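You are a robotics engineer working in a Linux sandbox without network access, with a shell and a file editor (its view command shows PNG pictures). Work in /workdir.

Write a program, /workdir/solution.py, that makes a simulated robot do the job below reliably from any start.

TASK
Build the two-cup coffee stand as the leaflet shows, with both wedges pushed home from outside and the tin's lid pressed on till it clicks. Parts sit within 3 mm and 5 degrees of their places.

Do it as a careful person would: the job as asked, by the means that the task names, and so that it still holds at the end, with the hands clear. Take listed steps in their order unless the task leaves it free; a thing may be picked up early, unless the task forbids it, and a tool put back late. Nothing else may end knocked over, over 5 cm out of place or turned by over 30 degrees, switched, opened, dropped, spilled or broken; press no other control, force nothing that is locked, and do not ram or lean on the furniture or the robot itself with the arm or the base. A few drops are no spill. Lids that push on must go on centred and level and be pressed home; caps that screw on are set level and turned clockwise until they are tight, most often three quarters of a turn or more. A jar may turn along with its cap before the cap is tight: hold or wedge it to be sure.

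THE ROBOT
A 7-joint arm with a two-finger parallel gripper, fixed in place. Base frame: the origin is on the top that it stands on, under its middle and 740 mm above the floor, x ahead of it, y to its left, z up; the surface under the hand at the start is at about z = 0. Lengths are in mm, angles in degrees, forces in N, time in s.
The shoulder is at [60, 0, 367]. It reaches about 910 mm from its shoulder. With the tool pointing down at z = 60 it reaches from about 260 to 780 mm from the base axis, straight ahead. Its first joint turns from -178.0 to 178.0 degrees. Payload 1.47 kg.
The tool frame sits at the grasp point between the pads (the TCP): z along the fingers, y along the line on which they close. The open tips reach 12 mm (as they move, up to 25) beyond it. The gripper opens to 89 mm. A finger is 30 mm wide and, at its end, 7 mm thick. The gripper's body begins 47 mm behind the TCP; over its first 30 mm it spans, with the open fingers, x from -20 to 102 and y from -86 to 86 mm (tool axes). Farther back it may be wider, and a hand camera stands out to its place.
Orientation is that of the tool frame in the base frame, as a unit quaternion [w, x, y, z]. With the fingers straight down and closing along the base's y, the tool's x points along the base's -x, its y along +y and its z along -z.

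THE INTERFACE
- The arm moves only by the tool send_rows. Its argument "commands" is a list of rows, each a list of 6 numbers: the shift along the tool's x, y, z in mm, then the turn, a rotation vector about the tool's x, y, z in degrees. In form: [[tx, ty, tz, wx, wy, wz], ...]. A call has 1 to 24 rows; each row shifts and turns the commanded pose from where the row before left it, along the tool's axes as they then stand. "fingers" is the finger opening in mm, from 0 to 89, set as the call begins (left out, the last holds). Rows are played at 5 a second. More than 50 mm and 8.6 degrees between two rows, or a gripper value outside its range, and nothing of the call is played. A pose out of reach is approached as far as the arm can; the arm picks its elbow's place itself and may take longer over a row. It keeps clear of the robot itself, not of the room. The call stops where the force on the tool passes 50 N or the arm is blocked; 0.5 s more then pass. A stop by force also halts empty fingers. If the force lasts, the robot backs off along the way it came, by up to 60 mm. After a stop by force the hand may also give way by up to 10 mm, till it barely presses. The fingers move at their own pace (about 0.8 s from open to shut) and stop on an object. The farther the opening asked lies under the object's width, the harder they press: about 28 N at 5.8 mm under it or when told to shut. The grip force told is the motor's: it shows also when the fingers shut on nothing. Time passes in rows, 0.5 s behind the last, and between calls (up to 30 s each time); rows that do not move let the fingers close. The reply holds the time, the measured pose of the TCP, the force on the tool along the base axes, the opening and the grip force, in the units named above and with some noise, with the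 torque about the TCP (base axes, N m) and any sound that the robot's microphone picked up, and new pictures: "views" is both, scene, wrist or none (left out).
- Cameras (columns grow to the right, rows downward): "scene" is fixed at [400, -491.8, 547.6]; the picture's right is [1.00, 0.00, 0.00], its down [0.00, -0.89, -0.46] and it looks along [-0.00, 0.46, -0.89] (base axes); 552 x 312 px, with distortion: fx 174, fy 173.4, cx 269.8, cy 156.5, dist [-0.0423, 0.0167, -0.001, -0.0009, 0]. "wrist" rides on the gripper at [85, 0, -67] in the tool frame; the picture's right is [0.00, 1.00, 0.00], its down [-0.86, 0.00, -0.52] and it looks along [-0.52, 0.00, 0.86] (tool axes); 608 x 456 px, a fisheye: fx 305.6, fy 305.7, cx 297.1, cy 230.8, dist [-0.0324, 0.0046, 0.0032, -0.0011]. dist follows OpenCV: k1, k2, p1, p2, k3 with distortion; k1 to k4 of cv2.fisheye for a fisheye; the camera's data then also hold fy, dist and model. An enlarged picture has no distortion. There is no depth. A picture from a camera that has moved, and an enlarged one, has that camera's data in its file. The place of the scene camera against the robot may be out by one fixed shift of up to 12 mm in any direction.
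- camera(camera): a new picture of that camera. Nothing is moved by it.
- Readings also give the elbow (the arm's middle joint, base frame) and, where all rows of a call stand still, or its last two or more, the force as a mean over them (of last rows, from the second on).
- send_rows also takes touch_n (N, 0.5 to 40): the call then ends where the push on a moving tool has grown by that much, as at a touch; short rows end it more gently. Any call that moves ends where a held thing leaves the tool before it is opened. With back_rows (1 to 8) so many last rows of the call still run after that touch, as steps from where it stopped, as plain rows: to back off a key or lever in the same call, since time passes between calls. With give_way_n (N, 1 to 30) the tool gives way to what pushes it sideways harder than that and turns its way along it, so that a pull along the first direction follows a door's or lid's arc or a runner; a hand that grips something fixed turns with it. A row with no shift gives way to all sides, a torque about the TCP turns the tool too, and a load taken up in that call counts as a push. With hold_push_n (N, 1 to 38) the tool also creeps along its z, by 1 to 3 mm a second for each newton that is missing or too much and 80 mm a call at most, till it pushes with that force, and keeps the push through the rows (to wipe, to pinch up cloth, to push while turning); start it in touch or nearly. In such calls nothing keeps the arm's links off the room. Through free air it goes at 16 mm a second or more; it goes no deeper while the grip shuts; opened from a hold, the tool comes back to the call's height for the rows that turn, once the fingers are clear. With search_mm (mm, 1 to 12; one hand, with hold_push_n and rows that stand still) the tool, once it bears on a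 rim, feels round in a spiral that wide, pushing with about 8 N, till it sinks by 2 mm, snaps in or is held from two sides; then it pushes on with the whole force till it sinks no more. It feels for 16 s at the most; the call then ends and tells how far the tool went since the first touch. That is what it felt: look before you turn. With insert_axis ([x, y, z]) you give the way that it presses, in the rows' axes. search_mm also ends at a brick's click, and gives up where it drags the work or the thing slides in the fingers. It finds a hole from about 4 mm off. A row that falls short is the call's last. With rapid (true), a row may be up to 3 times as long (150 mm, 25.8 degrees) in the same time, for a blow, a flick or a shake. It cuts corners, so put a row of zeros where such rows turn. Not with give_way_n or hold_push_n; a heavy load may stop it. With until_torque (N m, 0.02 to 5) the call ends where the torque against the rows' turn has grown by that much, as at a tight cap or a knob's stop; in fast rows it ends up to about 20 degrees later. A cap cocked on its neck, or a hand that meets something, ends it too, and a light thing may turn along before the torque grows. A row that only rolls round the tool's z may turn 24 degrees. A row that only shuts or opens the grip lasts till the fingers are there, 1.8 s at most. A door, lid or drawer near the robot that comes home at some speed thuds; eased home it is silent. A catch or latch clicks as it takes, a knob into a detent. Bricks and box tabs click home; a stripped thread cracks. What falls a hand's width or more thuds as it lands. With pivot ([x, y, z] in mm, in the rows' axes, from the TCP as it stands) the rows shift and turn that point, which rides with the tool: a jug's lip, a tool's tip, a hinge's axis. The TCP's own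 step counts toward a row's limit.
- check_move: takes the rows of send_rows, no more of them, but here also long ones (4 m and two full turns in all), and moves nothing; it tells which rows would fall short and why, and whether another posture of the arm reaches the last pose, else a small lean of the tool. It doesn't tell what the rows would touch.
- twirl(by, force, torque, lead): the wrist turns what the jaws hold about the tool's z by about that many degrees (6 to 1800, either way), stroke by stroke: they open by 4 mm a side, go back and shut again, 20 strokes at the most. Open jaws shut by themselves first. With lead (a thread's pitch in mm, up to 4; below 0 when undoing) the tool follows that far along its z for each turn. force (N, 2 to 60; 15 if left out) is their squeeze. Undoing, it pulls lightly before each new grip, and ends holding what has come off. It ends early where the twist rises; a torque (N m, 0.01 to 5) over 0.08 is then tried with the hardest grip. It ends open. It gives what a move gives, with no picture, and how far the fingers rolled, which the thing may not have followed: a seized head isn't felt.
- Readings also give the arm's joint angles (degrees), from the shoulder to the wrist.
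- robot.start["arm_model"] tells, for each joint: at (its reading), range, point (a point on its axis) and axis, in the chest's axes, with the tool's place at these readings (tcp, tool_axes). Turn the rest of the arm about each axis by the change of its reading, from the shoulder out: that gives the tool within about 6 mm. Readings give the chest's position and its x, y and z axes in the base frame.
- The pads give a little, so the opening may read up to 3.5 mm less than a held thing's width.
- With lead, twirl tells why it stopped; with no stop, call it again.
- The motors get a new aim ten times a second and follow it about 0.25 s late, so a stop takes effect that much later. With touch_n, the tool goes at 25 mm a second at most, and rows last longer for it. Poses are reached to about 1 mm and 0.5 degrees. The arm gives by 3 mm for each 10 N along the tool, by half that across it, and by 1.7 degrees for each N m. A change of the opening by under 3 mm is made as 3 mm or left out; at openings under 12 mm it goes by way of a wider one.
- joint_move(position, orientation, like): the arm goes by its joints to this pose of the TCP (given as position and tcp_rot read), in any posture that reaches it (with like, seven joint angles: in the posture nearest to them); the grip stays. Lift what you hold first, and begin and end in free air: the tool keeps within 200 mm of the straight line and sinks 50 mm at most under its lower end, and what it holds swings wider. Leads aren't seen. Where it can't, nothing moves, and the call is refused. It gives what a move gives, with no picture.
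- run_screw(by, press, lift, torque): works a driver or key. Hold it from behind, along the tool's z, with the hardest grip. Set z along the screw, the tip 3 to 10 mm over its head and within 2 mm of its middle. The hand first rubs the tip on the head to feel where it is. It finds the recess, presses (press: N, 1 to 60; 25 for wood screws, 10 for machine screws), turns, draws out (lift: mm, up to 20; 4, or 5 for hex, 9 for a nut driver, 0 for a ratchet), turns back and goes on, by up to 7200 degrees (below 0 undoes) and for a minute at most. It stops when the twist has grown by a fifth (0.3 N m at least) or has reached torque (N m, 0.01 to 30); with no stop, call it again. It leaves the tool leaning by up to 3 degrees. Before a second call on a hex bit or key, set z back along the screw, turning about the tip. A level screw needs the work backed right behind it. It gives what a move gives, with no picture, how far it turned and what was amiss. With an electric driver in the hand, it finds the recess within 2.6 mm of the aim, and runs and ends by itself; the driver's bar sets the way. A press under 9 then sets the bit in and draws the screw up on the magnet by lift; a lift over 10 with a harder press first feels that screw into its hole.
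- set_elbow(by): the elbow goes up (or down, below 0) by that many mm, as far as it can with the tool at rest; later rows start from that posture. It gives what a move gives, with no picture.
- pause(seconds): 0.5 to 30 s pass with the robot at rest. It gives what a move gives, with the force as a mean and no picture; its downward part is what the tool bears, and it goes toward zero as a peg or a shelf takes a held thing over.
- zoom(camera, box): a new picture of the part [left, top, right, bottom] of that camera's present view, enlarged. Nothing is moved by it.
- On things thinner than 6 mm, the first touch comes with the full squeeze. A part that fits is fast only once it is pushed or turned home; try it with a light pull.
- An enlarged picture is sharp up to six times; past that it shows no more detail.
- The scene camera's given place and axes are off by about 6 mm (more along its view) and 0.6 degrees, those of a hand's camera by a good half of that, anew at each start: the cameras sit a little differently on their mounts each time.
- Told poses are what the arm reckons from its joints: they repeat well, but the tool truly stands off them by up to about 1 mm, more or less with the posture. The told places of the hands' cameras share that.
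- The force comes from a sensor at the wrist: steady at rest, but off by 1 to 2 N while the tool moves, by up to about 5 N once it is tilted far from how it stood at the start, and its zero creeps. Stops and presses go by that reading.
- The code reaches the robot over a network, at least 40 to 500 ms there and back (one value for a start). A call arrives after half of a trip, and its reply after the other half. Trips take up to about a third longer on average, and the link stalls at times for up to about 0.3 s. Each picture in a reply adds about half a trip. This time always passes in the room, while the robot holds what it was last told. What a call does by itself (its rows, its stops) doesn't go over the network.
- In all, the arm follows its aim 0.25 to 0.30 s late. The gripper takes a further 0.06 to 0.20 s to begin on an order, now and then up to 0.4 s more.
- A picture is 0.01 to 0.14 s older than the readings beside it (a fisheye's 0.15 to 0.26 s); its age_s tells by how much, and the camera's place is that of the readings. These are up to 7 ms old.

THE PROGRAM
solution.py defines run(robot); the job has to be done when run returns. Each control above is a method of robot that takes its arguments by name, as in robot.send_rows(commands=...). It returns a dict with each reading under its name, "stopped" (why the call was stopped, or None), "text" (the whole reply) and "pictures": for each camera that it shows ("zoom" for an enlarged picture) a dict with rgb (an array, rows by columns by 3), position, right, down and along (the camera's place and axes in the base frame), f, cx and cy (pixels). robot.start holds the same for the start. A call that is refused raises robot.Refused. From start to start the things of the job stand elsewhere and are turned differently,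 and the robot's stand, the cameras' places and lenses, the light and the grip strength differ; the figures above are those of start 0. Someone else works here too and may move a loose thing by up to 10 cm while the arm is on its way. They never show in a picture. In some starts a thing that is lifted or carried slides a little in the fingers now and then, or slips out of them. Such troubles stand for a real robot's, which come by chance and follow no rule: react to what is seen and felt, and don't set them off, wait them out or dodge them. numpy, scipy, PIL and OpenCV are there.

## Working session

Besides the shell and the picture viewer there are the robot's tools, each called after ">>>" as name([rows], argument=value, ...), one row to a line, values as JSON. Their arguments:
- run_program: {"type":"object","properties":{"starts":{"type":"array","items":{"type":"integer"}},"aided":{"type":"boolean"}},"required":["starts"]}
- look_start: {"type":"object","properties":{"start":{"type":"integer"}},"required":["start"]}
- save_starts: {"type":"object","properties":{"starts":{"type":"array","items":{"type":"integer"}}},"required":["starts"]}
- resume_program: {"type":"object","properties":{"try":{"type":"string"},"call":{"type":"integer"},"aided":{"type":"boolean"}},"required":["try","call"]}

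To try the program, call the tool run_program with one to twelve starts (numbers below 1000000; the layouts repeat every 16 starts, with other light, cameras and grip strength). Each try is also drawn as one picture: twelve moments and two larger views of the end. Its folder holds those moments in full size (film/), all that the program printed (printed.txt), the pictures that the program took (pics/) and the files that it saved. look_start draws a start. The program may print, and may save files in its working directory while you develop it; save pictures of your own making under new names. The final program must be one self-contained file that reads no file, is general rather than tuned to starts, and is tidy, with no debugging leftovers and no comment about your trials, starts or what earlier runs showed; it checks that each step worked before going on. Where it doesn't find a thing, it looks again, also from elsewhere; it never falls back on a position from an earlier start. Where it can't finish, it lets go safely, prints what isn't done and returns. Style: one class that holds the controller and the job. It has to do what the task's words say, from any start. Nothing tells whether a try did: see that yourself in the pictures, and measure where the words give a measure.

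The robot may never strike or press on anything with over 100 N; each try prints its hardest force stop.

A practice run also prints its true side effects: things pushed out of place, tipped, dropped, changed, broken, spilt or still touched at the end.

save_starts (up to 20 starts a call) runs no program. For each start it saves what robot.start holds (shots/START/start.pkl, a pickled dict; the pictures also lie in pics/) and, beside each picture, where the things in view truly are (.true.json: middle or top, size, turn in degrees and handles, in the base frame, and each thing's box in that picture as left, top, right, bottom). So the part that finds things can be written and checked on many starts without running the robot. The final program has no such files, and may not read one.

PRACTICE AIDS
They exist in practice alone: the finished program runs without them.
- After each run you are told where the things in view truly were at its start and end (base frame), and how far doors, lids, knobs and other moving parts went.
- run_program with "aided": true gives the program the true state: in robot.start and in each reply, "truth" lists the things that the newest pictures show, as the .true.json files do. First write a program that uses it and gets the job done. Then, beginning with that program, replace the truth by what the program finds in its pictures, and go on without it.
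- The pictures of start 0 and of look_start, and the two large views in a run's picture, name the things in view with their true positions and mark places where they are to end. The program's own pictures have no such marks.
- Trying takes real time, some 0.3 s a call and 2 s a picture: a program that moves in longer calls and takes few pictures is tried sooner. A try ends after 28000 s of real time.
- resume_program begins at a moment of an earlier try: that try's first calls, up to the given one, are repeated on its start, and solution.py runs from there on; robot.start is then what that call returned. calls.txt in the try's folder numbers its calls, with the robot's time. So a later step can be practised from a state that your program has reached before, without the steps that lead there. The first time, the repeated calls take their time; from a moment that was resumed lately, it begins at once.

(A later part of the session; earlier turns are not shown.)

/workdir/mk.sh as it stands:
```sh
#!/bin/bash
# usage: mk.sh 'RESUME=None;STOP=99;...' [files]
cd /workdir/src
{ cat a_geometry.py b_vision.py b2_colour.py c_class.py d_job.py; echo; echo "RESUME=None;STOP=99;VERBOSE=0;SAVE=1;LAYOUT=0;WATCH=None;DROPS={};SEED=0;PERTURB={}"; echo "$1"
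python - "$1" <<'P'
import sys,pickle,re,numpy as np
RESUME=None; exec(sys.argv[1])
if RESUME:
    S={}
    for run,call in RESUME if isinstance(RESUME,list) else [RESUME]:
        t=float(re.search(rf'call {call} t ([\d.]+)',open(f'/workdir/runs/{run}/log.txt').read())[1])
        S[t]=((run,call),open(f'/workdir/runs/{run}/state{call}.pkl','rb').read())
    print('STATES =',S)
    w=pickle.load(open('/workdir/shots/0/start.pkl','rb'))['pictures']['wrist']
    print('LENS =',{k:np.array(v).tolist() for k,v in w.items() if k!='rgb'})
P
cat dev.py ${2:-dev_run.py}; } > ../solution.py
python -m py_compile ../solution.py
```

```bash
cd /workdir && cat final.py && python final.py && wc -l solution.py && awk 'length>120' solution.py | wc -l; python -m pyflakes solution.py 2>&1 | head; cat src/b_vision.py src/b2_colour.py src/z_run.py
```

```text
"""Makes solution.py from the sources, without the development hooks."""
import re
s=''.join(open(f'/workdir/src/{f}').read() for f in ('a_geometry.py','b_vision.py','b2_colour.py','c_class.py','d_job.py','z_run.py'))
s=re.sub(r'^ *self\.last_fit = .*\n','',s,flags=re.M)
s=s.replace('        first = best\n','').replace('        self.report(part)\n','')
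assert 'last_fit' not in s and 'PRESS' not in s and 'report' not in s
open('/workdir/solution.py','w').write(s)
1877 solution.py
0
python3.13: No module named pyflakes


# ---------------------------------------------------------------- pictures

def camera_pose(picture):
    axes = np.c_[picture["right"], picture["down"], picture["along"]]
    return rotated(Rotation.from_matrix(axes), picture["position"])


def project(lens, camera, points):
    """The pixels of points, through the fisheye or in an enlarged picture."""
    local = (np.asarray(points, float) - camera[:3, 3]) @ camera[:3, :3]
    flat, depth = local[..., :2], local[..., 2:]
    if lens.get("model") == "fisheye":
        angle = np.arctan2(norm(flat, axis=-1, keepdims=True), depth)
        flat = unit(flat) * angle * np.polyval([*lens["dist"][::-1], 1], angle ** 2)
    else:
        flat = flat / np.maximum(depth, 1)
    return flat * [lens["f"], lens.get("fy", lens["f"])] + [lens["cx"], lens["cy"]]


def inside(view, pixels, border=5):
    return ((pixels > border) & (pixels < np.array(view.rgb.shape[1::-1]) - 1 - border)).all(-1)


def sample(image, pixels):
    pixels = pixels.astype(np.float32)
    return cv2.remap(image, pixels[..., 0], pixels[..., 1], cv2.INTER_LINEAR, borderMode=cv2.BORDER_REPLICATE)


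def outline(shape, T, view, blockers):
    """The edge points of a shape that the view shows, and the directions across and along the edges."""
    eye = apply(inv(T), view.camera[:3, 3])
    sight = unit(eye - shape.points)
    facing, other = (sight * shape.face).sum(1), (sight * shape.other_face).sum(1)
    crease = (facing > 0) & (other > 0) & ((shape.face * shape.other_face).sum(1) < 0.6)
    across = np.cross(shape.along, sight)
    seen = np.flatnonzero(np.where(shape.rim, facing > 0.05, (facing * other < 0) | crease)
                          & (norm(across, axis=1) > 0.2) & (apply(T, shape.points)[:, 2] > -0.5)
                          & inside(view, project(view.lens, view.camera, apply(T, shape.points))))
    for planes in shape.planes:
        seen = seen[~hidden(shape.points[seen], eye, planes, -0.15)]
    for blocker, B, margin in blockers:
        points, eye = apply(inv(B) @ T, shape.points[seen]), apply(inv(B), view.camera[:3, 3])
        passing = norm(np.cross(unit(points - eye), blocker.middle - eye), axis=1)
        near = np.flatnonzero(passing < blocker.radius + margin)
        covered = np.zeros(len(seen), bool)
        for planes in blocker.planes if len(near) else ():
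            covered[near] |= hidden(points[near], eye, planes, margin)
        seen = seen[~covered]
    return shape.points[seen], unit(across[seen]), shape.along[seen]


def levers(points, across, frame):
    """How far each edge point goes across its edge, for a unit of each of a frame's six ways to move."""
    return np.hstack([across @ frame[:3, :3], np.radians(np.cross(points - frame[:3, 3], across)) @ frame[:3, :3]])


def edge_offsets(view, points, across, along, doubt):
    """How far across each edge point the likeliest edge of the picture lies, and how strong that is."""
    step = 0.1
    offsets = np.arange(-2.5 * doubt - 0.5, 2.5 * doubt + 0.51, step)
    lines = points[:, None] + offsets[:, None] * across[:, None]
    colours = np.mean([sample(view.log, project(view.lens, view.camera, lines + side * along[:, None]))
                       for side in (-0.5, 0, 0.5)], axis=0)
    blur = max(0.12, 0.7 * np.median(norm(points - view.camera[:3, 3], axis=1)) / view.lens["f"]) / step
    slope = gaussian_filter1d(colours, blur, axis=1, order=1) * blur * 2.5
    light = slope.mean(2)
    strength = np.sqrt(light ** 2 + 3 * ((slope - light[..., None]) ** 2).sum(2))
    middle = strength[:, 1:-1]
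    peak = (middle > strength[:, :-2]) & (middle >= strength[:, 2:]) & (middle > 0.025)
    score = peak * middle / (middle + 0.1) * np.exp(-0.5 * (offsets[1:-1] / doubt) ** 2)
    best = score.argmax(1) + 1
    before, top, after = (strength[np.arange(len(best)), best + i] for i in (-1, 0, 1))
    between_steps = np.clip(0.5 * (before - after) / (before - 2 * top + after - 1e-9), -0.5, 0.5)
    return offsets[best] + step * between_steps, top * peak.any(1)


def evenly(slopes):
    """Weights for edge points, so that the few which alone pin a way to move count for more."""
    leverage = (slopes @ inv(slopes.T @ slopes + 0.1 * np.eye(slopes.shape[1])) * slopes).sum(1)
    return 0.5 / len(slopes) + 0.5 * leverage / leverage.sum()


def edge_maps(view, pixel_size, colour=None):
    """For eight directions, how clear an edge runs across it near each pixel; and the maps' scale.

    With a colour, the edges that border on it count most.
    """
    scale = min(1.0, pixel_size / 0.5)
    image = cv2.GaussianBlur(cv2.resize(view.log, None, fx=scale, fy=scale, interpolation=cv2.INTER_AREA), (0, 0), 0.8)
    light = image.mean(2, keepdims=True)
    image = np.dstack([light, 1.7 * (image - light)])
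    dx, dy = cv2.Sobel(image, -1, 1, 0) / 3, cv2.Sobel(image, -1, 0, 1) / 3
    slopes = [norm(np.float32(np.cos(a)) * dx + np.float32(np.sin(a)) * dy, axis=2) for a in np.arange(8) * np.pi / 8]
    maps, weight = [], 1
    if colour:
        tint = cv2.resize(colour_maps(view.rgb)[colour], image.shape[1::-1], interpolation=cv2.INTER_AREA)
        weight = 0.3 + 0.7 * cv2.dilate(tint, np.ones((5, 5)))
    for i in range(8):
        strength = np.maximum(slopes[i] - slopes[(i + 4) % 8] - 0.015, 0)
        maps.append(cv2.GaussianBlur(cv2.dilate(weight * strength / (strength + 0.07), np.ones((3, 3))), (0, 0), 1))
    return np.array(maps), scale


def edge_scores(shape, T, view, blockers, maps, scale, frame, shifts):
    """How clearly the edge maps of a view show a shape, for each of its shifts in frame's xy plane."""
    points, across, _ = outline(shape, T, view, blockers)
    if len(points) < 25:
        return np.zeros(len(shifts))
    every = 1 + len(points) // 150
    points, across = apply(T, points[::every]), across[::every] @ T[:3, :3].T
    pixels = project(view.lens, view.camera, points)
    normal, by_x, by_y = (project(view.lens, view.camera, points + way) - pixels for way in (across, *frame[:3, :2].T))
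    direction = np.round(np.arctan2(normal[:, 1], normal[:, 0]) * 8 / np.pi).astype(int) % 8
    moved = (pixels + 0.5 + shifts[:, None, :1] * by_x + shifts[:, None, 1:] * by_y) * scale
    u, v = np.moveaxis(np.clip(moved, 0, np.array(maps.shape[:0:-1]) - 1).astype(int), -1, 0)
    return maps[direction, v, u] @ evenly(across @ frame[:3, :2])


# ---------------------------------------------------------------- colours

def grid(xs, ys, z):
    return np.array([(x, y, z) for x in xs for y in ys], float)


def border(x0, x1, y0, y1, z):
    return np.vstack([grid(np.linspace(x0, x1, 2 + int(x1 - x0) // 10), (y0, y1), z),
                      grid((x0, x1), np.linspace(y0, y1, 2 + int(y1 - y0) // 10), z)])


def discs(radii, z, middles=((0, 0),)):
    return np.vstack([ring(radius, z, x, y, 24) for radius in radii for x, y in middles])


CELL = 2.5
CELLS = np.stack(np.meshgrid(np.arange(-150, 750, CELL), np.arange(-900, 700, CELL), indexing="ij"), -1)
RESTS_AT = {"base": BASE_TOP, "full parts rack": 12, "full sock rack": 110}
SOCK_HOLES = ((0, -43), (0, 43))
COLOURS = {"dish": "white", "cup": "blue", "tin": "red", "scoop": "yellow", "lid": "yellow", "upright": "orange",
           "rail": "green", "board": "red", "wedge": "yellow", "crest": "yellow", "collar": "yellow", "sock": "cream"}

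# How a kind looks from above: a colour, how much it counts for or against the kind, and level points to test it at.
LOOKS = {
    "base": [("red", 0.5, border(-63, 63, -160, 160, BASE_TOP)), ("red", 0.4, border(-30, 0, -120, 120, BASE_TOP)),
             ("red", -0.8, border(-72, 72, -170, 170, BASE_TOP)),
             ("dark", 0.2, grid((14, 22, 30), (-68, -62, 132, 138), BASE_TOP))],
    "board": [("red", 1, border(-53, 53, -125, 125, 14)), ("red", -0.7, border(-63, 63, -135, 135, 14)),
              ("red", -0.5, discs((10, 20), 14, ((-15.5, -45), (-15.5, 45))))],
    "dish": [("white", 1, discs((10, 20, 27), 8)), ("white", -1, discs((41,), 8))],
    "cup": [("blue", 0.7, discs((26.5,), 57)), ("blue", 0.4, grid((-35, -40, -45), (0,), 44)),
            ("blue", -0.6, discs((8, 16), 57)), ("blue", -0.3, grid((-39, -45), (-9, 9), 44))],
    "tin": [("red", 1, discs((25.5,), 61)), ("red", -1, discs((8, 16), 61)), ("red", -0.3, discs((34,), 61))],
    "lid": [("yellow", 1, discs((8, 16, 24), 10)), ("yellow", -1, discs((34,), 10))],
    "collar": [("yellow", 1, discs((26.5,), 21)), ("yellow", -1, discs((7, 14), 21)),
               ("yellow", -0.5, discs((36,), 21))],
    "wedge": [("yellow", 0.6, grid(range(2, 33, 5), (-2, 2), 8)), ("yellow", 0.4, grid((-12, -4), (-4, 4), 21)),
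              ("yellow", -1.5, border(-24, 43, -15, 15, 10))],
    "full parts rack": [("green", 0.6, grid((0,), range(-120, 121, 10), 55)),
                        ("green", -0.4, grid((-14, 14), range(-120, 121, 10), 55)),
                        ("green", -0.3, grid((0,), (-140, -134, 134, 140), 55)),
                        ("yellow", 0.3, grid((70,), range(-70, -9, 10), 55)),
                        ("yellow", 0.2, border(15, 95, -135, -5, 21))],
    "full sock rack": [("white", 0.6, discs((23,), 114, SOCK_HOLES)), ("white", -0.6, discs((8, 34), 114, SOCK_HOLES)),
                       ("yellow", 0.3, border(-30, 30, -95, 95, 110)),
                       ("yellow", 0.2, grid(range(-75, -44, 6), (-43, 43), 119))],
}


def colour_maps(rgb):
    """How much each pixel of a whole picture has of each colour, judged against the table's grey."""
    image = np.log(rgb.astype(np.float32) + 8)
    middle = image[20:300:4, 100:-100:4].reshape(-1, 3)
    greyest = middle[np.ptp(middle, axis=1) - 0.3 * np.minimum(middle[:, 1], 4.6) < -1.05]
    image -= np.median(greyest if len(greyest) else middle, axis=0)
    light = image[..., 1]
    red, blue = image[..., 0] - light, image[..., 2] - light
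    hue, strength = np.degrees(np.arctan2(blue, red)), np.hypot(red, blue)

    def rising(value, low, high):
        return np.clip((value - low) / (high - low), 0, 1)

    def tint(middle, width, full):
        return np.exp(-(wrap(hue - middle) / width) ** 4) * rising(strength, 0.4 * full, full)

    return {"red": tint(-12, 25, 0.35), "orange": tint(-38, 12, 0.5), "yellow": tint(-65, 20, 0.3),
            "green": tint(-165, 30, 0.3), "blue": tint(110, 40, 0.18), "dark": rising(-light, 0.9, 1.4),
            "cream": tint(-58, 28, 0.1),
            "white": tint(-30, 45, 0.045) * rising(light, -0.05, 0.15) * rising(-strength, -0.32, -0.22)}


def open_pixels(view, things):
    """Where a whole picture shows neither the hand nor one of the things."""
    def paint_out(shape, T):
        for piece in shape.pieces:
            halfway = (piece[:, None] + piece[::1 + len(piece) // 20]).reshape(-1, 3) / 2
            pixels = project(view.lens, view.camera, apply(T, np.vstack([piece, halfway])))
            cv2.fillConvexPoly(mask, cv2.convexHull(pixels.round().astype(np.int32)), 0)

    mask = np.zeros(view.rgb.shape[:2], np.float32)
    cv2.circle(mask, (round(view.lens["cx"]), round(view.lens["cy"])), round(0.96 * view.lens["f"]), 1, -1)
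    paint_out(hand_shape(round(view.width), False), view.tool)
    mask = cv2.erode(mask, np.ones((15, 15)))
    for thing in things:
        paint_out(thing.shape, thing.T)
    return mask


def colour_layer(views, masks, colour, z):
    """How much of a colour the views show at a height over each cell of the table; steep views count most."""
    points = np.dstack([CELLS, np.full(CELLS.shape[:2], z)])
    total = weights = np.zeros(CELLS.shape[:2])
    for view, mask in zip(views, masks):
        pixels = project(view.lens, view.camera, points)
        weight = sample(mask, pixels) * inside(view, pixels, 2) * unit(view.camera[:3, 3] - points)[..., 2] ** 6
        total, weights = total + weight * sample(view.colours[colour], pixels), weights + weight
    return (total / (weights + 0.01)).astype(np.float32)


def likely_poses(kind, views, known):
    """Where whole pictures show the colours of a kind, apart from the known things; the likeliest pose first."""
    masks = [open_pixels(view, known) for view in views]
    looks = [(colour_layer(views, masks, colour, points[0, 2]), weight, points)
             for colour, weight, points in LOOKS[kind]]
    half = int(max(norm(points[:, :2], axis=1).max() for _, _, points in looks) / CELL) + 1

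    def score_map(yaw):
        scores = 0
        for layer, weight, points in looks:
            kernel = np.zeros((2 * half + 1, 2 * half + 1), np.float32)
            cells = np.round(apply(pose(yaw=yaw), points)[:, :2] / CELL).astype(int) + half
            np.add.at(kernel, tuple(cells.T), weight / len(points))
            scores = scores + cv2.filter2D(layer, -1, kernel, borderType=cv2.BORDER_CONSTANT)
        return scores

    def misfit(place):
        T = pose(*(place[:2] - CELLS[0, 0]), yaw=place[2])
        return -sum(weight * sample(layer, apply(T, points)[None, :, 1::-1] / CELL).mean()
                    for layer, weight, points in looks)

    best, yaws = np.zeros((2, *CELLS.shape[:2]))
    for yaw in (0,) if kind in ROUND else range(0, 360, 6 if half > 40 else 12):
        scores = score_map(yaw)
        yaws[scores > best] = yaw
        best = np.maximum(best, scores)
    for _ in range(4):
        cell = np.unravel_index(best.argmax(), best.shape)
        if best[cell] < 0.45:
            return
        place = np.r_[CELLS[cell], yaws[cell]]
        best[norm(CELLS - place[:2], axis=2) < 0.7 * CELL * half] = 0
        place = minimize(misfit, place, method="Nelder-Mead",
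                         options={"initial_simplex": place + 2 * np.eye(4, 3, -1), "xatol": 0.2, "fatol": 1e-3}).x
        yield pose(*place[:2], RESTS_AT.get(kind, 0), place[2])


def mouth_is_red(T, views):
    """Whether a tin lies the other way round than at T. Its outline is the same, but only its bottom is red."""
    votes = 0
    for view, (z, side) in product(views, ((0, -1), (62, 1))):
        end = apply(T, ring(8, z))
        facing = side * unit(view.camera[:3, 3] - end.mean(0)) @ T[:3, 2]
        red = sample(colour_maps(view.rgb)["red"], project(view.lens, view.camera, end[None])).mean()
        votes += max(0, facing - 0.05) * side * (red - 0.5)
    return votes > 0


def level_under(point, things):
    """The height of the table, or of the flat thing, that lies under a point."""
    tops = [(highest(thing.shape, thing.T), thing) for thing in things if thing.kind in FLAT]
    return max([0] + [top for top, thing in tops if top < point[2] + 1 and contains(thing, [*point[:2], top - 2])])


def patches(kind, views, known):
    """Where whole pictures show a patch of a kind's colour that is no known thing, on the table or on a flat thing."""
    shape, found = SHAPES[kind], []
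    height = min(apply(rest, shape.middle)[2] for rest in rests(kind))
    for level in [0] + [highest(thing.shape, thing.T) for thing in known if thing.kind in FLAT]:
        higher = [thing for thing in known if highest(thing.shape, thing.T) > level + 1]
        masks = [cv2.erode(open_pixels(view, higher), np.ones((5, 5))) for view in views]
        layer = np.uint8(colour_layer(views, masks, COLOURS[kind], level + height) > 0.4)
        layer = cv2.morphologyEx(layer, cv2.MORPH_OPEN, np.ones((2, 2)))
        layer = cv2.morphologyEx(layer, cv2.MORPH_CLOSE, np.ones((5, 5)))
        count, labels = cv2.connectedComponents(layer)
        for label in range(1, count):
            cells = CELLS[labels == label]
            middle, radius = cv2.minEnclosingCircle(cells.astype(np.float32))
            point = np.r_[middle, level]
            sizable = len(cells) * CELL ** 2 > 4 * shape.radius and 0.3 < radius / shape.radius < 1.6
            if sizable and level_under(point, known) == level:
                found.append(point)
    return found


def run(robot):
    CoffeeStand(robot).build()
```

>>> run_program(starts=[54,55,56,57,58,59])

```text
start 54: the program ran to its end; ended at 1377 s after 814 calls; force stops 1, the hardest at 96 N; side effects: none; picture: runs/053_start54/film.png
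truly, at the start (base frame, mm): drip dish middle [288.0, -476.0, 8.0], turned -95.0 degrees; enamel cup middle [179.0, -472.0, 29.0], turned -117.0 degrees; stand upright middle [440.0, 195.0, 116.0], turned -90.0 degrees; locking wedge middle [212.0, -118.0, 12.0], turned -92.0 degrees; brass collar middle [221.0, -719.0, 11.0], turned -117.0 degrees; flannel coffee sock middle [433.0, -542.0, 72.0], turned -90.0 degrees; drip dish middle [266.0, -607.0, 8.0], turned -76.0 degrees; enamel cup middle [163.0, -602.0, 29.0], turned -73.0 degrees; stand upright middle [440.0, 130.0, 116.0], turned -90.0 degrees; locking wedge middle [136.0, -248.0, 12.0], turned 98.0 degrees; brass collar middle [311.0, -712.0, 11.0], turned -81.0 degrees; flannel coffee sock middle [433.0, -628.0, 72.0], turned -90.0 degrees; name rail middle [375.0, 95.0, 36.0], turned -90.0 degrees; stand top board middle [217.0, 67.0, 7.0], turned -84.0 degrees; painted crest middle [445.0, 55.0, 42.0], turned -90.0 degrees; wooden coffee scoop middle [448.0, -17.0, 62.0], turned -90.0 degrees
truly, at the end (base frame, mm): stand upright middle [337.0, -115.0, 120.0], turned -90.0 degrees; locking wedge middle [328.0, -314.0, 215.0], turned 90.0 degrees; brass collar middle [297.0, -260.0, 200.0], turned -30.0 degrees; flannel coffee sock middle [270.0, -170.0, 173.0], turned -90.0 degrees; stand upright middle [337.0, -315.0, 120.0], turned -90.0 degrees; locking wedge middle [328.0, -116.0, 215.0], turned -90.0 degrees; brass collar middle [298.0, -169.0, 200.0], turned 42.0 degrees; flannel coffee sock middle [270.0, -262.0, 173.0], turned -90.0 degrees; stand top board middle [312.0, -215.0, 195.0], turned -90.0 degrees; painted crest middle [351.0, -215.0, 220.0], turned -90.0 degrees; wooden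 coffee scoop middle [357.0, -377.0, 66.0], turned -90.0 degrees; small coffee tin middle [291.0, -376.0, 51.0], turned -89.0 degrees; coffee tin lid middle [291.0, -376.0, 90.0], turned -146.0 degrees; coffee stand base middle [315.0, -250.0, 14.0], turned -90.0 degrees

start 55: the program ran to its end; ended at 1617 s after 878 calls; force stops 0; side effects: none; picture: runs/053_start55/film.png
truly, at the start (base frame, mm): drip dish middle [317.0, -505.0, 8.0], turned -87.0 degrees; enamel cup middle [171.0, -470.0, 29.0], turned -78.0 degrees; stand upright middle [440.0, 195.0, 116.0], turned -90.0 degrees; locking wedge middle [158.0, -212.0, 12.0], turned -89.0 degrees; brass collar middle [226.0, -627.0, 11.0], turned -115.0 degrees; flannel coffee sock middle [433.0, -542.0, 72.0], turned -90.0 degrees; drip dish middle [322.0, -629.0, 8.0], turned -82.0 degrees; enamel cup middle [122.0, -613.0, 29.0], turned -84.0 degrees; stand upright middle [440.0, 130.0, 116.0], turned -90.0 degrees; locking wedge middle [188.0, -171.0, 12.0], turned 90.0 degrees; brass collar middle [309.0, -738.0, 11.0], turned -63.0 degrees; flannel coffee sock middle [433.0, -628.0, 72.0], turned -90.0 degrees; name rail middle [375.0, 95.0, 36.0], turned -90.0 degrees; stand top board middle [220.0, 80.0, 7.0], turned -107.0 degrees; painted crest middle [445.0, 55.0, 42.0], turned -90.0 degrees; wooden coffee scoop middle [448.0, -17.0, 62.0], turned -90.0 degrees
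truly, at the end (base frame, mm): drip dish middle [298.0, -171.0, 32.0], turned -91.0 degrees; enamel cup middle [287.0, -171.0, 57.0], turned -89.0 degrees; stand upright middle [337.0, -115.0, 120.0], turned -90.0 degrees; locking wedge middle [330.0, -314.0, 215.0], turned 90.0 degrees; brass collar middle [299.0, -171.0, 200.0], turned -26.0 degrees; flannel coffee sock middle [272.0, -170.0, 173.0], turned -90.0 degrees; drip dish middle [299.0, -261.0, 32.0], turned -84.0 degrees; enamel cup middle [288.0, -260.0, 57.0], turned -92.0 degrees; stand upright middle [339.0, -315.0, 120.0], turned -90.0 degrees; locking wedge middle [328.0, -116.0, 215.0], turned -90.0 degrees; brass collar middle [299.0, -260.0, 200.0], turned 55.0 degrees; flannel coffee sock middle [272.0, -260.0, 173.0], turned -90.0 degrees; name rail middle [354.0, -215.0, 164.0], turned -90.0 degrees; stand top board middle [314.0, -215.0, 195.0], turned -90.0 degrees; painted crest middle [353.0, -215.0, 220.0], turned -90.0 degrees; wooden coffee scoop middle [359.0, -376.0, 66.0], turned -90.0 degrees

start 56: the program ran to its end; ended at 1303 s after 784 calls; force stops 0; side effects: none; picture: runs/053_start56/film.png
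truly, at the start (base frame, mm): drip dish middle [291.0, -500.0, 8.0], turned -86.0 degrees; enamel cup middle [141.0, -500.0, 29.0], turned -102.0 degrees; stand upright middle [440.0, 195.0, 116.0], turned -90.0 degrees; locking wedge middle [189.0, -60.0, 12.0], turned -67.0 degrees; brass collar middle [203.0, -713.0, 11.0], turned -114.0 degrees; flannel coffee sock middle [433.0, -542.0, 72.0], turned -90.0 degrees; drip dish middle [317.0, -592.0, 8.0], turned -86.0 degrees; enamel cup middle [127.0, -603.0, 29.0], turned -98.0 degrees; stand upright middle [440.0, 130.0, 116.0], turned -90.0 degrees; locking wedge middle [192.0, -181.0, 12.0], turned 76.0 degrees; brass collar middle [323.0, -685.0, 11.0], turned -112.0 degrees; flannel coffee sock middle [433.0, -628.0, 72.0], turned -90.0 degrees; name rail middle [375.0, 95.0, 36.0], turned -90.0 degrees; stand top board middle [255.0, 139.0, 7.0], turned -100.0 degrees; painted crest middle [445.0, 55.0, 42.0], turned -90.0 degrees; wooden coffee scoop middle [448.0, -17.0, 62.0], turned -90.0 degrees
truly, at the end (base frame, mm): drip dish middle [298.0, -170.0, 32.0], turned -89.0 degrees; enamel cup middle [286.0, -171.0, 57.0], turned -90.0 degrees; stand upright middle [337.0, -115.0, 120.0], turned -90.0 degrees; locking wedge middle [328.0, -314.0, 215.0], turned 90.0 degrees; brass collar middle [298.0, -261.0, 200.0], turned -60.0 degrees; flannel coffee sock middle [270.0, -171.0, 173.0], turned -90.0 degrees; drip dish middle [297.0, -261.0, 32.0], turned -31.0 degrees; enamel cup middle [285.0, -261.0, 57.0], turned -90.0 degrees; stand upright middle [337.0, -315.0, 120.0], turned -90.0 degrees; locking wedge middle [328.0, -116.0, 215.0], turned -90.0 degrees; brass collar middle [298.0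, -171.0, 200.0], turned -84.0 degrees; flannel coffee sock middle [270.0, -260.0, 173.0], turned -90.0 degrees; name rail middle [354.0, -215.0, 164.0], turned -90.0 degrees; stand top board middle [313.0, -215.0, 195.0], turned -90.0 degrees; painted crest middle [351.0, -216.0, 220.0], turned -90.0 degrees; wooden coffee scoop middle [358.0, -376.0, 66.0], turned -90.0 degrees

start 57: the program ran to its end; ended at 1444 s after 951 calls; force stops 0; side effects: none; picture: runs/053_start57/film.png
truly, at the start (base frame, mm): drip dish middle [327.0, -492.0, 8.0], turned -86.0 degrees; enamel cup middle [109.0, -482.0, 29.0], turned -58.0 degrees; stand upright middle [440.0, 195.0, 116.0], turned -90.0 degrees; locking wedge middle [197.0, -127.0, 12.0], turned -120.0 degrees; brass collar middle [214.0, -732.0, 11.0], turned -74.0 degrees; flannel coffee sock middle [433.0, -542.0, 72.0], turned -90.0 degrees; drip dish middle [302.0, -595.0, 8.0], turned -59.0 degrees; enamel cup middle [161.0, -575.0, 29.0], turned -85.0 degrees; stand upright middle [440.0, 130.0, 116.0], turned -90.0 degrees; locking wedge middle [188.0, -285.0, 12.0], turned 89.0 degrees; brass collar middle [321.0, -719.0, 11.0], turned -97.0 degrees; flannel coffee sock middle [433.0, -628.0, 72.0], turned -90.0 degrees; name rail middle [375.0, 95.0, 36.0], turned -90.0 degrees; stand top board middle [220.0, 111.0, 7.0], turned -72.0 degrees; painted crest middle [445.0, 55.0, 42.0], turned -90.0 degrees; wooden coffee scoop middle [448.0, -17.0, 62.0], turned -90.0 degrees
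truly, at the end (base frame, mm): stand upright middle [337.0, -115.0, 120.0], turned -90.0 degrees; locking wedge middle [328.0, -315.0, 215.0], turned 90.0 degrees; brass collar middle [298.0, -261.0, 200.0], turned -45.0 degrees; flannel coffee sock middle [271.0, -171.0, 173.0], turned -90.0 degrees; drip dish middle [298.0, -260.0, 32.0], turned -33.0 degrees; enamel cup middle [286.0, -260.0, 57.0], turned -91.0 degrees; stand upright middle [337.0, -315.0, 120.0], turned -90.0 degrees; locking wedge middle [328.0, -116.0, 215.0], turned -90.0 degrees; brass collar middle [298.0, -171.0, 200.0], turned -70.0 degrees; flannel coffee sock middle [271.0, -261.0, 173.0], turned -90.0 degrees; stand top board middle [313.0, -215.0, 195.0], turned -90.0 degrees; painted crest middle [351.0, -215.0, 220.0], turned -90.0 degrees; wooden coffee scoop middle [358.0, -376.0, 66.0], turned -90.0 degrees; small coffee tin middle [291.0, -377.0, 51.0], turned -112.0 degrees; coffee tin lid middle [291.0, -377.0, 90.0], turned -34.0 degrees; coffee stand base middle [315.0, -250.0, 14.0], turned -90.0 degrees
Trying again, since the dish slipped out of the fingers.
Trying again, since the upright does not go in.
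Trying again, since the upright slipped out of the fingers.

start 58: the program ran to its end; ended at 1461 s after 807 calls; force stops 0; side effects: none; picture: runs/053_start58/film.png
truly, at the start (base frame, mm): drip dish middle [293.0, -472.0, 8.0], turned -100.0 degrees; enamel cup middle [169.0, -500.0, 29.0], turned -80.0 degrees; stand upright middle [440.0, 195.0, 116.0], turned -90.0 degrees; locking wedge middle [132.0, -154.0, 12.0], turned -68.0 degrees; brass collar middle [184.0, -715.0, 11.0], turned -68.0 degrees; flannel coffee sock middle [433.0, -542.0, 72.0], turned -90.0 degrees; drip dish middle [286.0, -611.0, 8.0], turned -87.0 degrees; enamel cup middle [126.0, -614.0, 29.0], turned -60.0 degrees; stand upright middle [440.0, 130.0, 116.0], turned -90.0 degrees; locking wedge middle [203.0, -187.0, 12.0], turned 73.0 degrees; brass collar middle [353.0, -721.0, 11.0], turned -104.0 degrees; flannel coffee sock middle [433.0, -628.0, 72.0], turned -90.0 degrees; name rail middle [375.0, 95.0, 36.0], turned -90.0 degrees; stand top board middle [250.0, 107.0, 7.0], turned -79.0 degrees; painted crest middle [445.0, 55.0, 42.0], turned -90.0 degrees; wooden coffee scoop middle [448.0, -17.0, 62.0], turned -90.0 degrees
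truly, at the end (base frame, mm): stand upright middle [337.0, -115.0, 120.0], turned -90.0 degrees; locking wedge middle [328.0, -314.0, 215.0], turned 90.0 degrees; brass collar middle [298.0, -261.0, 200.0], turned 54.0 degrees; flannel coffee sock middle [270.0, -171.0, 173.0], turned -93.0 degrees; drip dish middle [297.0, -260.0, 32.0], turned -89.0 degrees; enamel cup middle [286.0, -261.0, 57.0], turned -91.0 degrees; stand upright middle [337.0, -315.0, 120.0], turned -90.0 degrees; locking wedge middle [328.0, -116.0, 215.0], turned -90.0 degrees; brass collar middle [298.0, -171.0, 200.0], turned 15.0 degrees; flannel coffee sock middle [272.0, -260.0, 173.0], turned -90.0 degrees; name rail middle [353.0, -215.0, 164.0], turned -90.0 degrees; stand top board middle [313.0, -215.0, 195.0], turned -90.0 degrees; painted crest middle [351.0, -216.0, 220.0], turned -90.0 degrees; wooden coffee scoop middle [357.0, -376.0, 66.0], turned -90.0 degrees; small coffee tin middle [292.0, -377.0, 51.0], turned -113.0 degrees; coffee tin lid middle [292.0, -377.0, 90.0], turned -108.0 degrees

start 59: the program ran to its end; ended at 1342 s after 849 calls; force stops 0; side effects: none; picture: runs/053_start59/film.png
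truly, at the start (base frame, mm): drip dish middle [299.0, -488.0, 8.0], turned -70.0 degrees; enamel cup middle [168.0, -510.0, 29.0], turned -67.0 degrees; stand upright middle [440.0, 195.0, 116.0], turned -90.0 degrees; locking wedge middle [143.0, -185.0, 12.0], turned -66.0 degrees; brass collar middle [161.0, -698.0, 11.0], turned -104.0 degrees; flannel coffee sock middle [434.0, -542.0, 72.0], turned -90.0 degrees; drip dish middle [279.0, -605.0, 8.0], turned -84.0 degrees; enamel cup middle [173.0, -605.0, 29.0], turned -110.0 degrees; stand upright middle [440.0, 130.0, 116.0], turned -90.0 degrees; locking wedge middle [205.0, -206.0, 12.0], turned 88.0 degrees; brass collar middle [311.0, -707.0, 11.0], turned -97.0 degrees; flannel coffee sock middle [434.0, -628.0, 72.0], turned -90.0 degrees; name rail middle [375.0, 95.0, 36.0], turned -90.0 degrees; stand top board middle [247.0, 101.0, 7.0], turned -83.0 degrees; painted crest middle [445.0, 55.0, 42.0], turned -90.0 degrees; wooden coffee scoop middle [448.0, -17.0, 62.0], turned -90.0 degrees
truly, at the end (base frame, mm): drip dish middle [298.0, -171.0, 32.0], turned -76.0 degrees; enamel cup middle [285.0, -170.0, 57.0], turned -90.0 degrees; stand upright middle [337.0, -115.0, 120.0], turned -90.0 degrees; locking wedge middle [328.0, -314.0, 215.0], turned 89.0 degrees; brass collar middle [297.0, -261.0, 200.0], turned -75.0 degrees; flannel coffee sock middle [271.0, -170.0, 173.0], turned -90.0 degrees; drip dish middle [298.0, -260.0, 32.0], turned -61.0 degrees; enamel cup middle [286.0, -260.0, 57.0], turned -89.0 degrees; stand upright middle [337.0, -315.0, 120.0], turned -91.0 degrees; locking wedge middle [328.0, -116.0, 215.0], turned -90.0 degrees; brass collar middle [298.0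, -170.0, 200.0], turned -59.0 degrees; flannel coffee sock middle [270.0, -261.0, 173.0], turned -90.0 degrees; stand top board middle [313.0, -215.0, 195.0], turned -90.0 degrees; painted crest middle [351.0, -215.0, 220.0], turned -90.0 degrees; wooden coffee scoop middle [358.0, -376.0, 66.0], turned -90.0 degrees; small coffee tin middle [291.0, -377.0, 51.0], turned -86.0 degrees
Trying again, since the collar slipped out of the fingers.
```

```bash
cd /workdir; ls runs/053_start54 | head; head -5 runs/053_start54/calls.txt; grep -n -i "force\|stop" runs/053_start54/calls.txt | head -20; cat runs/053_start54/printed.txt
```

```text
calls.txt
film
film.png
pics
printed.txt
solution.py
1 1.1 s send_rows
2 2.8 s send_rows
3 7.0 s joint_move
4 8.1 s send_rows
5 8.4 s camera
```

```bash
cd /workdir && cp solution.py tmp/solution_053.py && sed -n 1,50p src/dev.py && ./mk.sh 'VERBOSE=1;SAVE=0' && ls runs/053_start54/film runs/053_start54/pics | head -30; grep -l "force on the tool passed\|passed 50\|blocked" runs/*/log.txt | head -20
```

```text
import pickle, os, time, traceback, builtins
LOG = open("log.txt", "w", buffering=1)
def print(*a, **k): builtins.print(*a, file=LOG)
np.set_printoptions(precision=2, suppress=True, linewidth=220)
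NAMES = {"dish": "drip dish", "cup": "enamel cup", "upright": "stand upright", "wedge": "locking wedge", "collar": "brass collar",
         "sock": "flannel coffee sock", "rail": "name rail", "board": "stand top board", "crest": "painted crest", "scoop": "wooden coffee scoop"}


def six(T):
    return np.r_[T[:3, 3], Rotation.from_matrix(T[:3, :3]).as_euler("ZYX", degrees=True)]


class Spy:
    def __init__(s, robot):
        s.r = robot; s.start = robot.start; s.Refused = robot.Refused; s.n = RESUME[1] if RESUME else 0; s.truth = None

    def __getattr__(s, name):
        def call(**k):
            if WATCH and name == "send_rows": k["views"] = "scene"
            try: rep = getattr(s.r, name)(**k)
            except s.Refused as e:
                print("   REFUSED", name, str(e)[:150], np.round(k.get("position", 0)), np.round(k.get("like", 0))); raise
            finally: s.n += 1
            if rep.get("truth") and rep.get("pictures"): s.truth = rep["truth"]
            extra = {a: b for a, b in rep.items() if a not in ("stopped", "text", "t", "position", "tcp_rot", "force", "moment", "gripper_width", "finger_force", "joint angles", "elbow", "chest position", "chest axes", "pictures", "truth", "mean force", "joints allow a turn about the tool's z of")}
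            if name == "check_move":
                if "short" in rep["text"]: print("   check:", rep["text"][:250], list(rep))
            elif "position" in rep and (VERBOSE or rep["stopped"] or extra or "hold_push_n" in k):
                opts = {a: b for a, b in k.items() if a in ("touch_n", "hold_push_n", "search_mm", "fingers")}
                print(f"   #{s.n} t{rep['t']} {name[:5]} {opts} p{rep['position']} F{rep['force']} w{rep['gripper_width']}/{rep['finger_force']} q{np.round(rep['joint angles']).astype(int).tolist()}", (rep["stopped"] or "")[:75], {a: b for a, b in extra.items() if not a.startswith("stopped")} or "")
            if WATCH and name == "send_rows": print("      watch", rep["t"], rep["position"], [(t["centre"], t["tilt"]) for t in rep["truth"] if WATCH in t["name"]])
            return rep
        return call


class Dev(CoffeeStand):
    count = 0

    def snap(self, *a, **k):
        v = super().snap(*a, **k)
        self.count += 1; v.number = self.count
        if SAVE:
            d = dict(vars(v)); d.pop("log"); d.pop("colours", 0); d["lens"] = {a: b for a, b in v.lens.items() if a != "rgb"}
            d["rgb"] = cv2.imencode(".jpg", v.rgb[..., ::-1], [cv2.IMWRITE_JPEG_QUALITY, 97, cv2.IMWRITE_JPEG_SAMPLING_FACTOR, cv2.IMWRITE_JPEG_SAMPLING_FACTOR_444])[1]
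            d["things"] = [(t.kind, t.T, t.place) for t in self.things]; d["held"] = bool(self.held); d["truth"] = self.robot.truth
            pickle.dump(d, open(f"v{self.count:03d}.pkl", "wb"))
        return v

runs/053_start54/film:
00_0s.png
01_35s.png
02_101s.png
03_175s.png
04_247s.png
05_343s.png
06_477s.png
07_655s.png
08_857s.png
09_1057s.png
10_1237s.png
11_1377s.png

runs/053_start54/pics:
000_scene.json
000_scene.png
000_wrist.json
000_wrist.png
006_wrist.json
006_wrist.png
011_wrist.json
011_wrist.png
016_wrist.json
016_wrist.png
021_wrist.json
021_wrist.png
028_zoom.json
028_zoom.png
029_zoom.json
runs/029_start7/log.txt
runs/035_start28/log.txt
runs/039_start35/log.txt
runs/051_start49/log.txt
```

View /workdir/runs/053_start54/film.png

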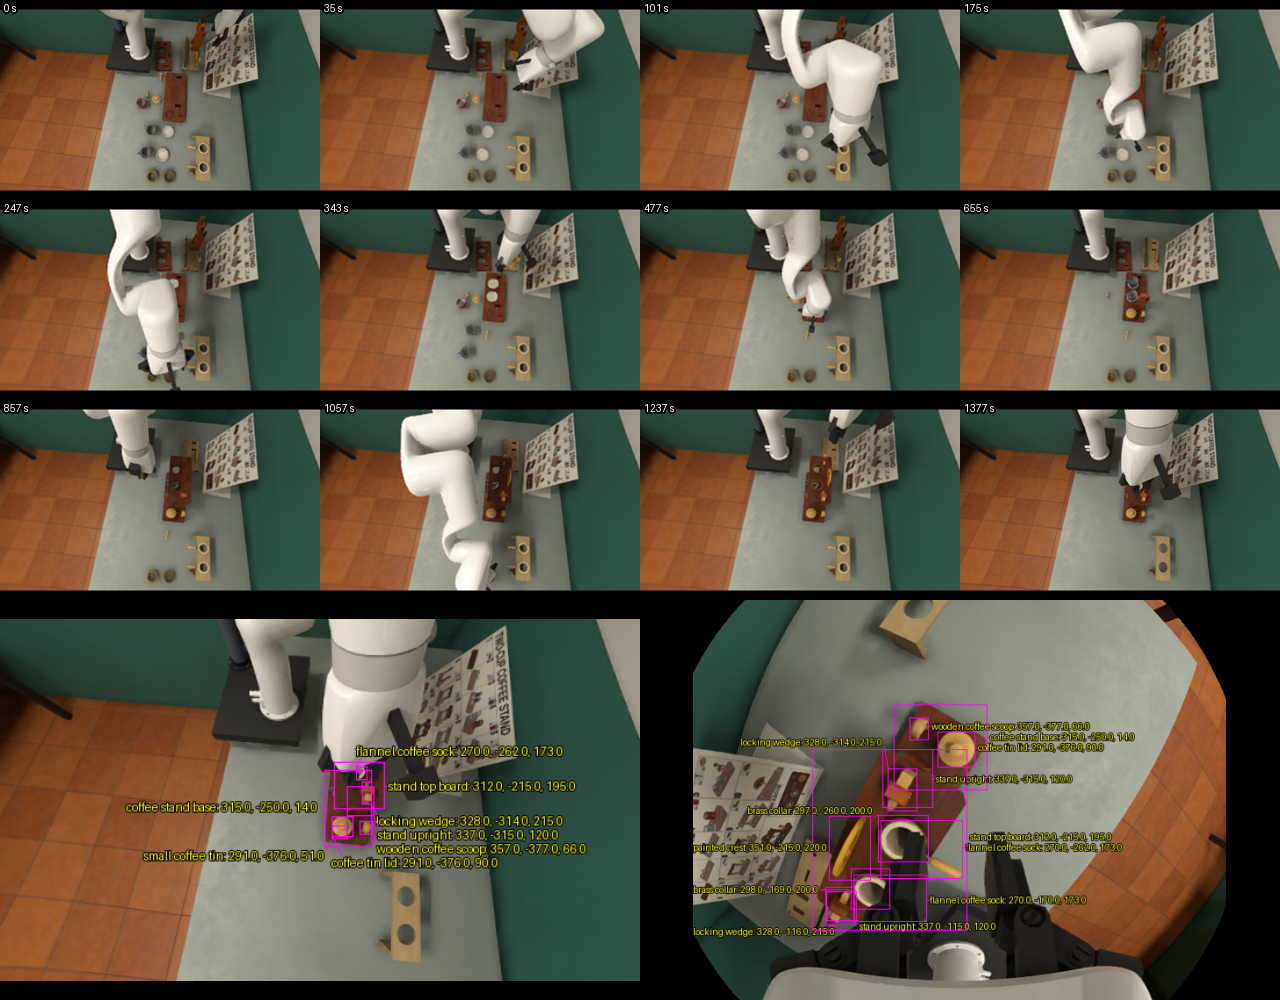

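```bash
cd /workdir && grep -h -B3 -A1 "force on the tool passed\|passed 50\|blocked" runs/029_start7/log.txt runs/035_start28/log.txt runs/039_start35/log.txt runs/051_start49/log.txt | cut -c1-230
```

```text
 v95 board ok 0.88 at [219.9   80.49  -0.   -17.17  -0.     0.  ] d [ 0.52 -0.32  0.    0.   -0.    0.07] (0.3s)
 v96 board ok 0.70 at [218.73  80.86   0.   -17.16  -0.     0.  ] d [-1.23  0.01  0.    0.    0.    0.  ] (0.1s)
 spot [280.   100.     0.     2.84   0.     0.  ] 0.1
   #448 t606.3 send_ {} p[229.9, 88.1, 36.0] F[0.1, 0.1, -2.3] w36.7/26.3 q[16, 17, 4, 162, 25, 27, 4] stopped in row 5: the force on the tool passed its limit at 62 N (the readi {'stops so far': '1, the hardest at 62 N'}
   #449 t607.2 send_ {} p[216.7, 85.0, 35.9] F[1.5, 0.4, 4.0] w36.7/26.5 q[15, 16, 6, 164, 27, 25, 3]  {'stops so far': '1, the hardest at 62 N'}
TROUBLE 449 607.2 a move ended early: stopped in row 5: the force on the tool passed its limit at 62 N (the readings are from after the stop); the commanded pose is now the measured one | t: 607.2 position: [216.7, 85.0, 35.9] tcp
Trying again, since a move ended early: stopped in row 5: the force on the tool passed its limit at 62 N (the readings are from after the stop); the commanded pose is now the measured one.
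   #450 t609.6 send_ {'touch_n': 15} p[215.4, 84.4, 74.9] F[0.3, 0.4, -2.9] w36.7/25.5 q[16, 4, 3, 167, 21, 34, 8]  {'stops so far': '1, the hardest at 62 N'}
--
 grip board #2 lean 25 yaw 162 spin None room 25.0
 v88 board ok 0.91 at [220.  122.7  -0.  -18.4  -0.   -0. ] d [ 0.6  0.2 -0.  -0.  -0.  -0.1] TRUE[-1.   0.3  0. ] y0 t0/0
 v89 board ok 0.78 at [220.3 122.2  -0.  -18.3  -0.    0. ] d [ 0.4 -0.4 -0.   0.   0.   0. ] TRUE[-1.3  0.8  0. ] y0 t0/0
   #448 t649.6 send_ {} p[209.0, 126.1, 36.0] F[0.2, -0.6, -0.7] w36.8/21.9 q[20, 17, 10, 163, 43, 24, 6] stopped in row 4: the force on the tool passed its limit at 50 N (the readi {'stops so far': '1, the hardest at 50 N'}
   #449 t650.7 send_ {} p[209.3, 125.8, 36.1] F[0.7, -1.0, -2.7] w36.8/21.6 q[20, 17, 9, 163, 42, 24, 6] stopped in row 2: the force on the tool passed its limit at 58 N (the readi {'stops so far': '2, the hardest at 58 N'}
TROUBLE 449 650.7 a move ended early: stopped in row 4: the force on the tool passed its limit at 50 N (the readings are from after the stop); the commanded pose is now the measured one | t: 650.7 position: [209.3, 125.8, 36.1] tc
Trying again, since a move ended early: stopped in row 4: the force on the tool passed its limit at 50 N (the readings are from after the stop); the commanded pose is now the measured one.
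   #450 t653.6 send_ {'touch_n': 15} p[208.8, 125.7, 85.4] F[-0.2, -0.4, -3.4] w36.8/21.7 q[21, 1, 6, 167, 32, 35, 15]  {'stops so far': '2, the hardest at 58 N'}
--
   REFUSED joint_move it found no way there; nothing moved [ 238. -170.  382.] [-43. -47.   0. 146.  -0.  81. -43.]
 v367 held sock 0.46 0.76 at [ 297.2 -171.   345.4   -0.3    2.8    0.1] d [ 0.2  0.3 -0.2 -0.   0.2  2.7] TRUE[ 0.1 -0.2 -0.7] y0 t2/3
 v368 collar ok 1.00 at [ 298.2 -169.6  191.   -30.1    0.2    0.2] d [ 0.6  1.5 -0.   0.  -0.  -0. ] TRUE[-0.2 -0.3 -1.5] y t0/0
   #1658 t3251.1 send_ {'touch_n': 4} p[237.5, -169.5, 312.6] F[0.9, -0.6, -0.5] w11.7/28.4 q[-78, -55, 27, 157, 25, 75, -68] stopped in row 7: the arm was blocked (arm near the robot's body); the comm {'stops so far': 1}
   #1659 t3252.3 send_ {'touch_n': 6} p[237.5, -169.7, 314.5] F[1.0, -0.6, -0.3] w11.7/27.9 q[-78, -55, 27, 157, 25, 75, -68]  {'stops so far': 1}
   #1660 t3253.6 send_ {'touch_n': 6} p[237.4, -169.6, 314.4] F[1.0, -0.6, -0.4] w11.7/27.3 q[-78, -55, 27, 157, 25, 75, -68]  {'stops so far': 1}
   #1661 t3254.4 send_ {'touch_n': 4} p[237.4, -169.6, 314.4] F[1.0, -0.6, -0.3] w11.7/27.5 q[-78, -55, 27, 157, 25, 75, -68] stopped in row 1: the arm was blocked (arm near the robot's body); the comm {'stops so far': 2}
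   #1662 t3255.7 send_ {'touch_n': 6} p[237.3, -169.4, 317.6] F[1.0, -0.4, -0.5] w11.7/28.1 q[-80, -56, 28, 156, 26, 76, -69]  {'stops so far': 2}
--
   #1169 t2070.4 send_ {} p[342.5, -462.6, 111.2] F[-1.5, -0.7, -0.8] w21.2/0.0 q[-60, 28, 2, 128, 11, 7, 71]  {'hardest press of base, trunk or arm so far': '43 N'}
 v220 sock ok 0.63 at [ 321.4 -527.4   25.5 -146.1  -17.    78.7] d [ 0.8 -0.2 -0.4 -0.  -0.1 -0. ] TRUE[0.6 0.4 0.3] y56 t80/79
   #1172 t2075.0 send_ {'touch_n': 4} p[354.0, -477.3, 54.0] F[-1.6, -0.8, -0.4] w21.2/0.0 q[-60, 39, 3, 121, 12, 2, 70]  {'hardest press of base, trunk or arm so far': '43 N'}
   #1173 t2076.5 send_ {'touch_n': 4} p[357.9, -486.6, 45.9] F[-1.2, -0.4, -1.0] w21.2/0.0 q[-60, 41, 3, 119, 12, 2, 70] stopped in row 1: the arm was blocked (hand on something outside); the comm {'the wrist leant on something, u
   #1174 t2077.5 send_ {'fingers': 21.0} p[358.8, -487.1, 45.9] F[-1.8, -0.6, -0.9] w21.2/0.0 q[-60, 41, 3, 119, 12, 2, 70]  {'the wrist leant on something, up to 11 N': '', 'heard': 'thud', 'hardest press of base, trunk or arm so
```

>>> run_program(starts=[54])

```text
start 54: the program ran to its end; ended at 1430 s after 850 calls; force stops 0; side effects: none; picture: runs/054_start54/film.png
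truly, at the start (base frame, mm): drip dish middle [288.0, -476.0, 8.0], turned -95.0 degrees; enamel cup middle [179.0, -472.0, 29.0], turned -117.0 degrees; stand upright middle [440.0, 195.0, 116.0], turned -90.0 degrees; locking wedge middle [212.0, -118.0, 12.0], turned -92.0 degrees; brass collar middle [221.0, -719.0, 11.0], turned -117.0 degrees; flannel coffee sock middle [433.0, -542.0, 72.0], turned -90.0 degrees; drip dish middle [266.0, -607.0, 8.0], turned -76.0 degrees; enamel cup middle [163.0, -602.0, 29.0], turned -73.0 degrees; stand upright middle [440.0, 130.0, 116.0], turned -90.0 degrees; locking wedge middle [136.0, -248.0, 12.0], turned 98.0 degrees; brass collar middle [311.0, -712.0, 11.0], turned -81.0 degrees; flannel coffee sock middle [433.0, -628.0, 72.0], turned -90.0 degrees; name rail middle [375.0, 95.0, 36.0], turned -90.0 degrees; stand top board middle [217.0, 67.0, 7.0], turned -84.0 degrees; painted crest middle [445.0, 55.0, 42.0], turned -90.0 degrees; wooden coffee scoop middle [448.0, -17.0, 62.0], turned -90.0 degrees
truly, at the end (base frame, mm): stand upright middle [337.0, -115.0, 120.0], turned -90.0 degrees; locking wedge middle [328.0, -315.0, 215.0], turned 90.0 degrees; brass collar middle [297.0, -261.0, 200.0], turned 12.0 degrees; flannel coffee sock middle [270.0, -171.0, 173.0], turned -85.0 degrees; stand upright middle [337.0, -315.0, 120.0], turned -90.0 degrees; locking wedge middle [328.0, -116.0, 215.0], turned -90.0 degrees; brass collar middle [297.0, -171.0, 200.0], turned 34.0 degrees; flannel coffee sock middle [270.0, -260.0, 173.0], turned -90.0 degrees; stand top board middle [313.0, -215.0, 195.0], turned -90.0 degrees; painted crest middle [351.0, -215.0, 220.0], turned -90.0 degrees; wooden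 coffee scoop middle [358.0, -376.0, 66.0], turned -90.0 degrees; small coffee tin middle [290.0, -377.0, 51.0], turned -57.0 degrees; coffee tin lid middle [290.0, -377.0, 90.0], turned -86.0 degrees; coffee stand base middle [315.0, -250.0, 14.0], turned -90.0 degrees
trouble 381 the upright does not go home
```

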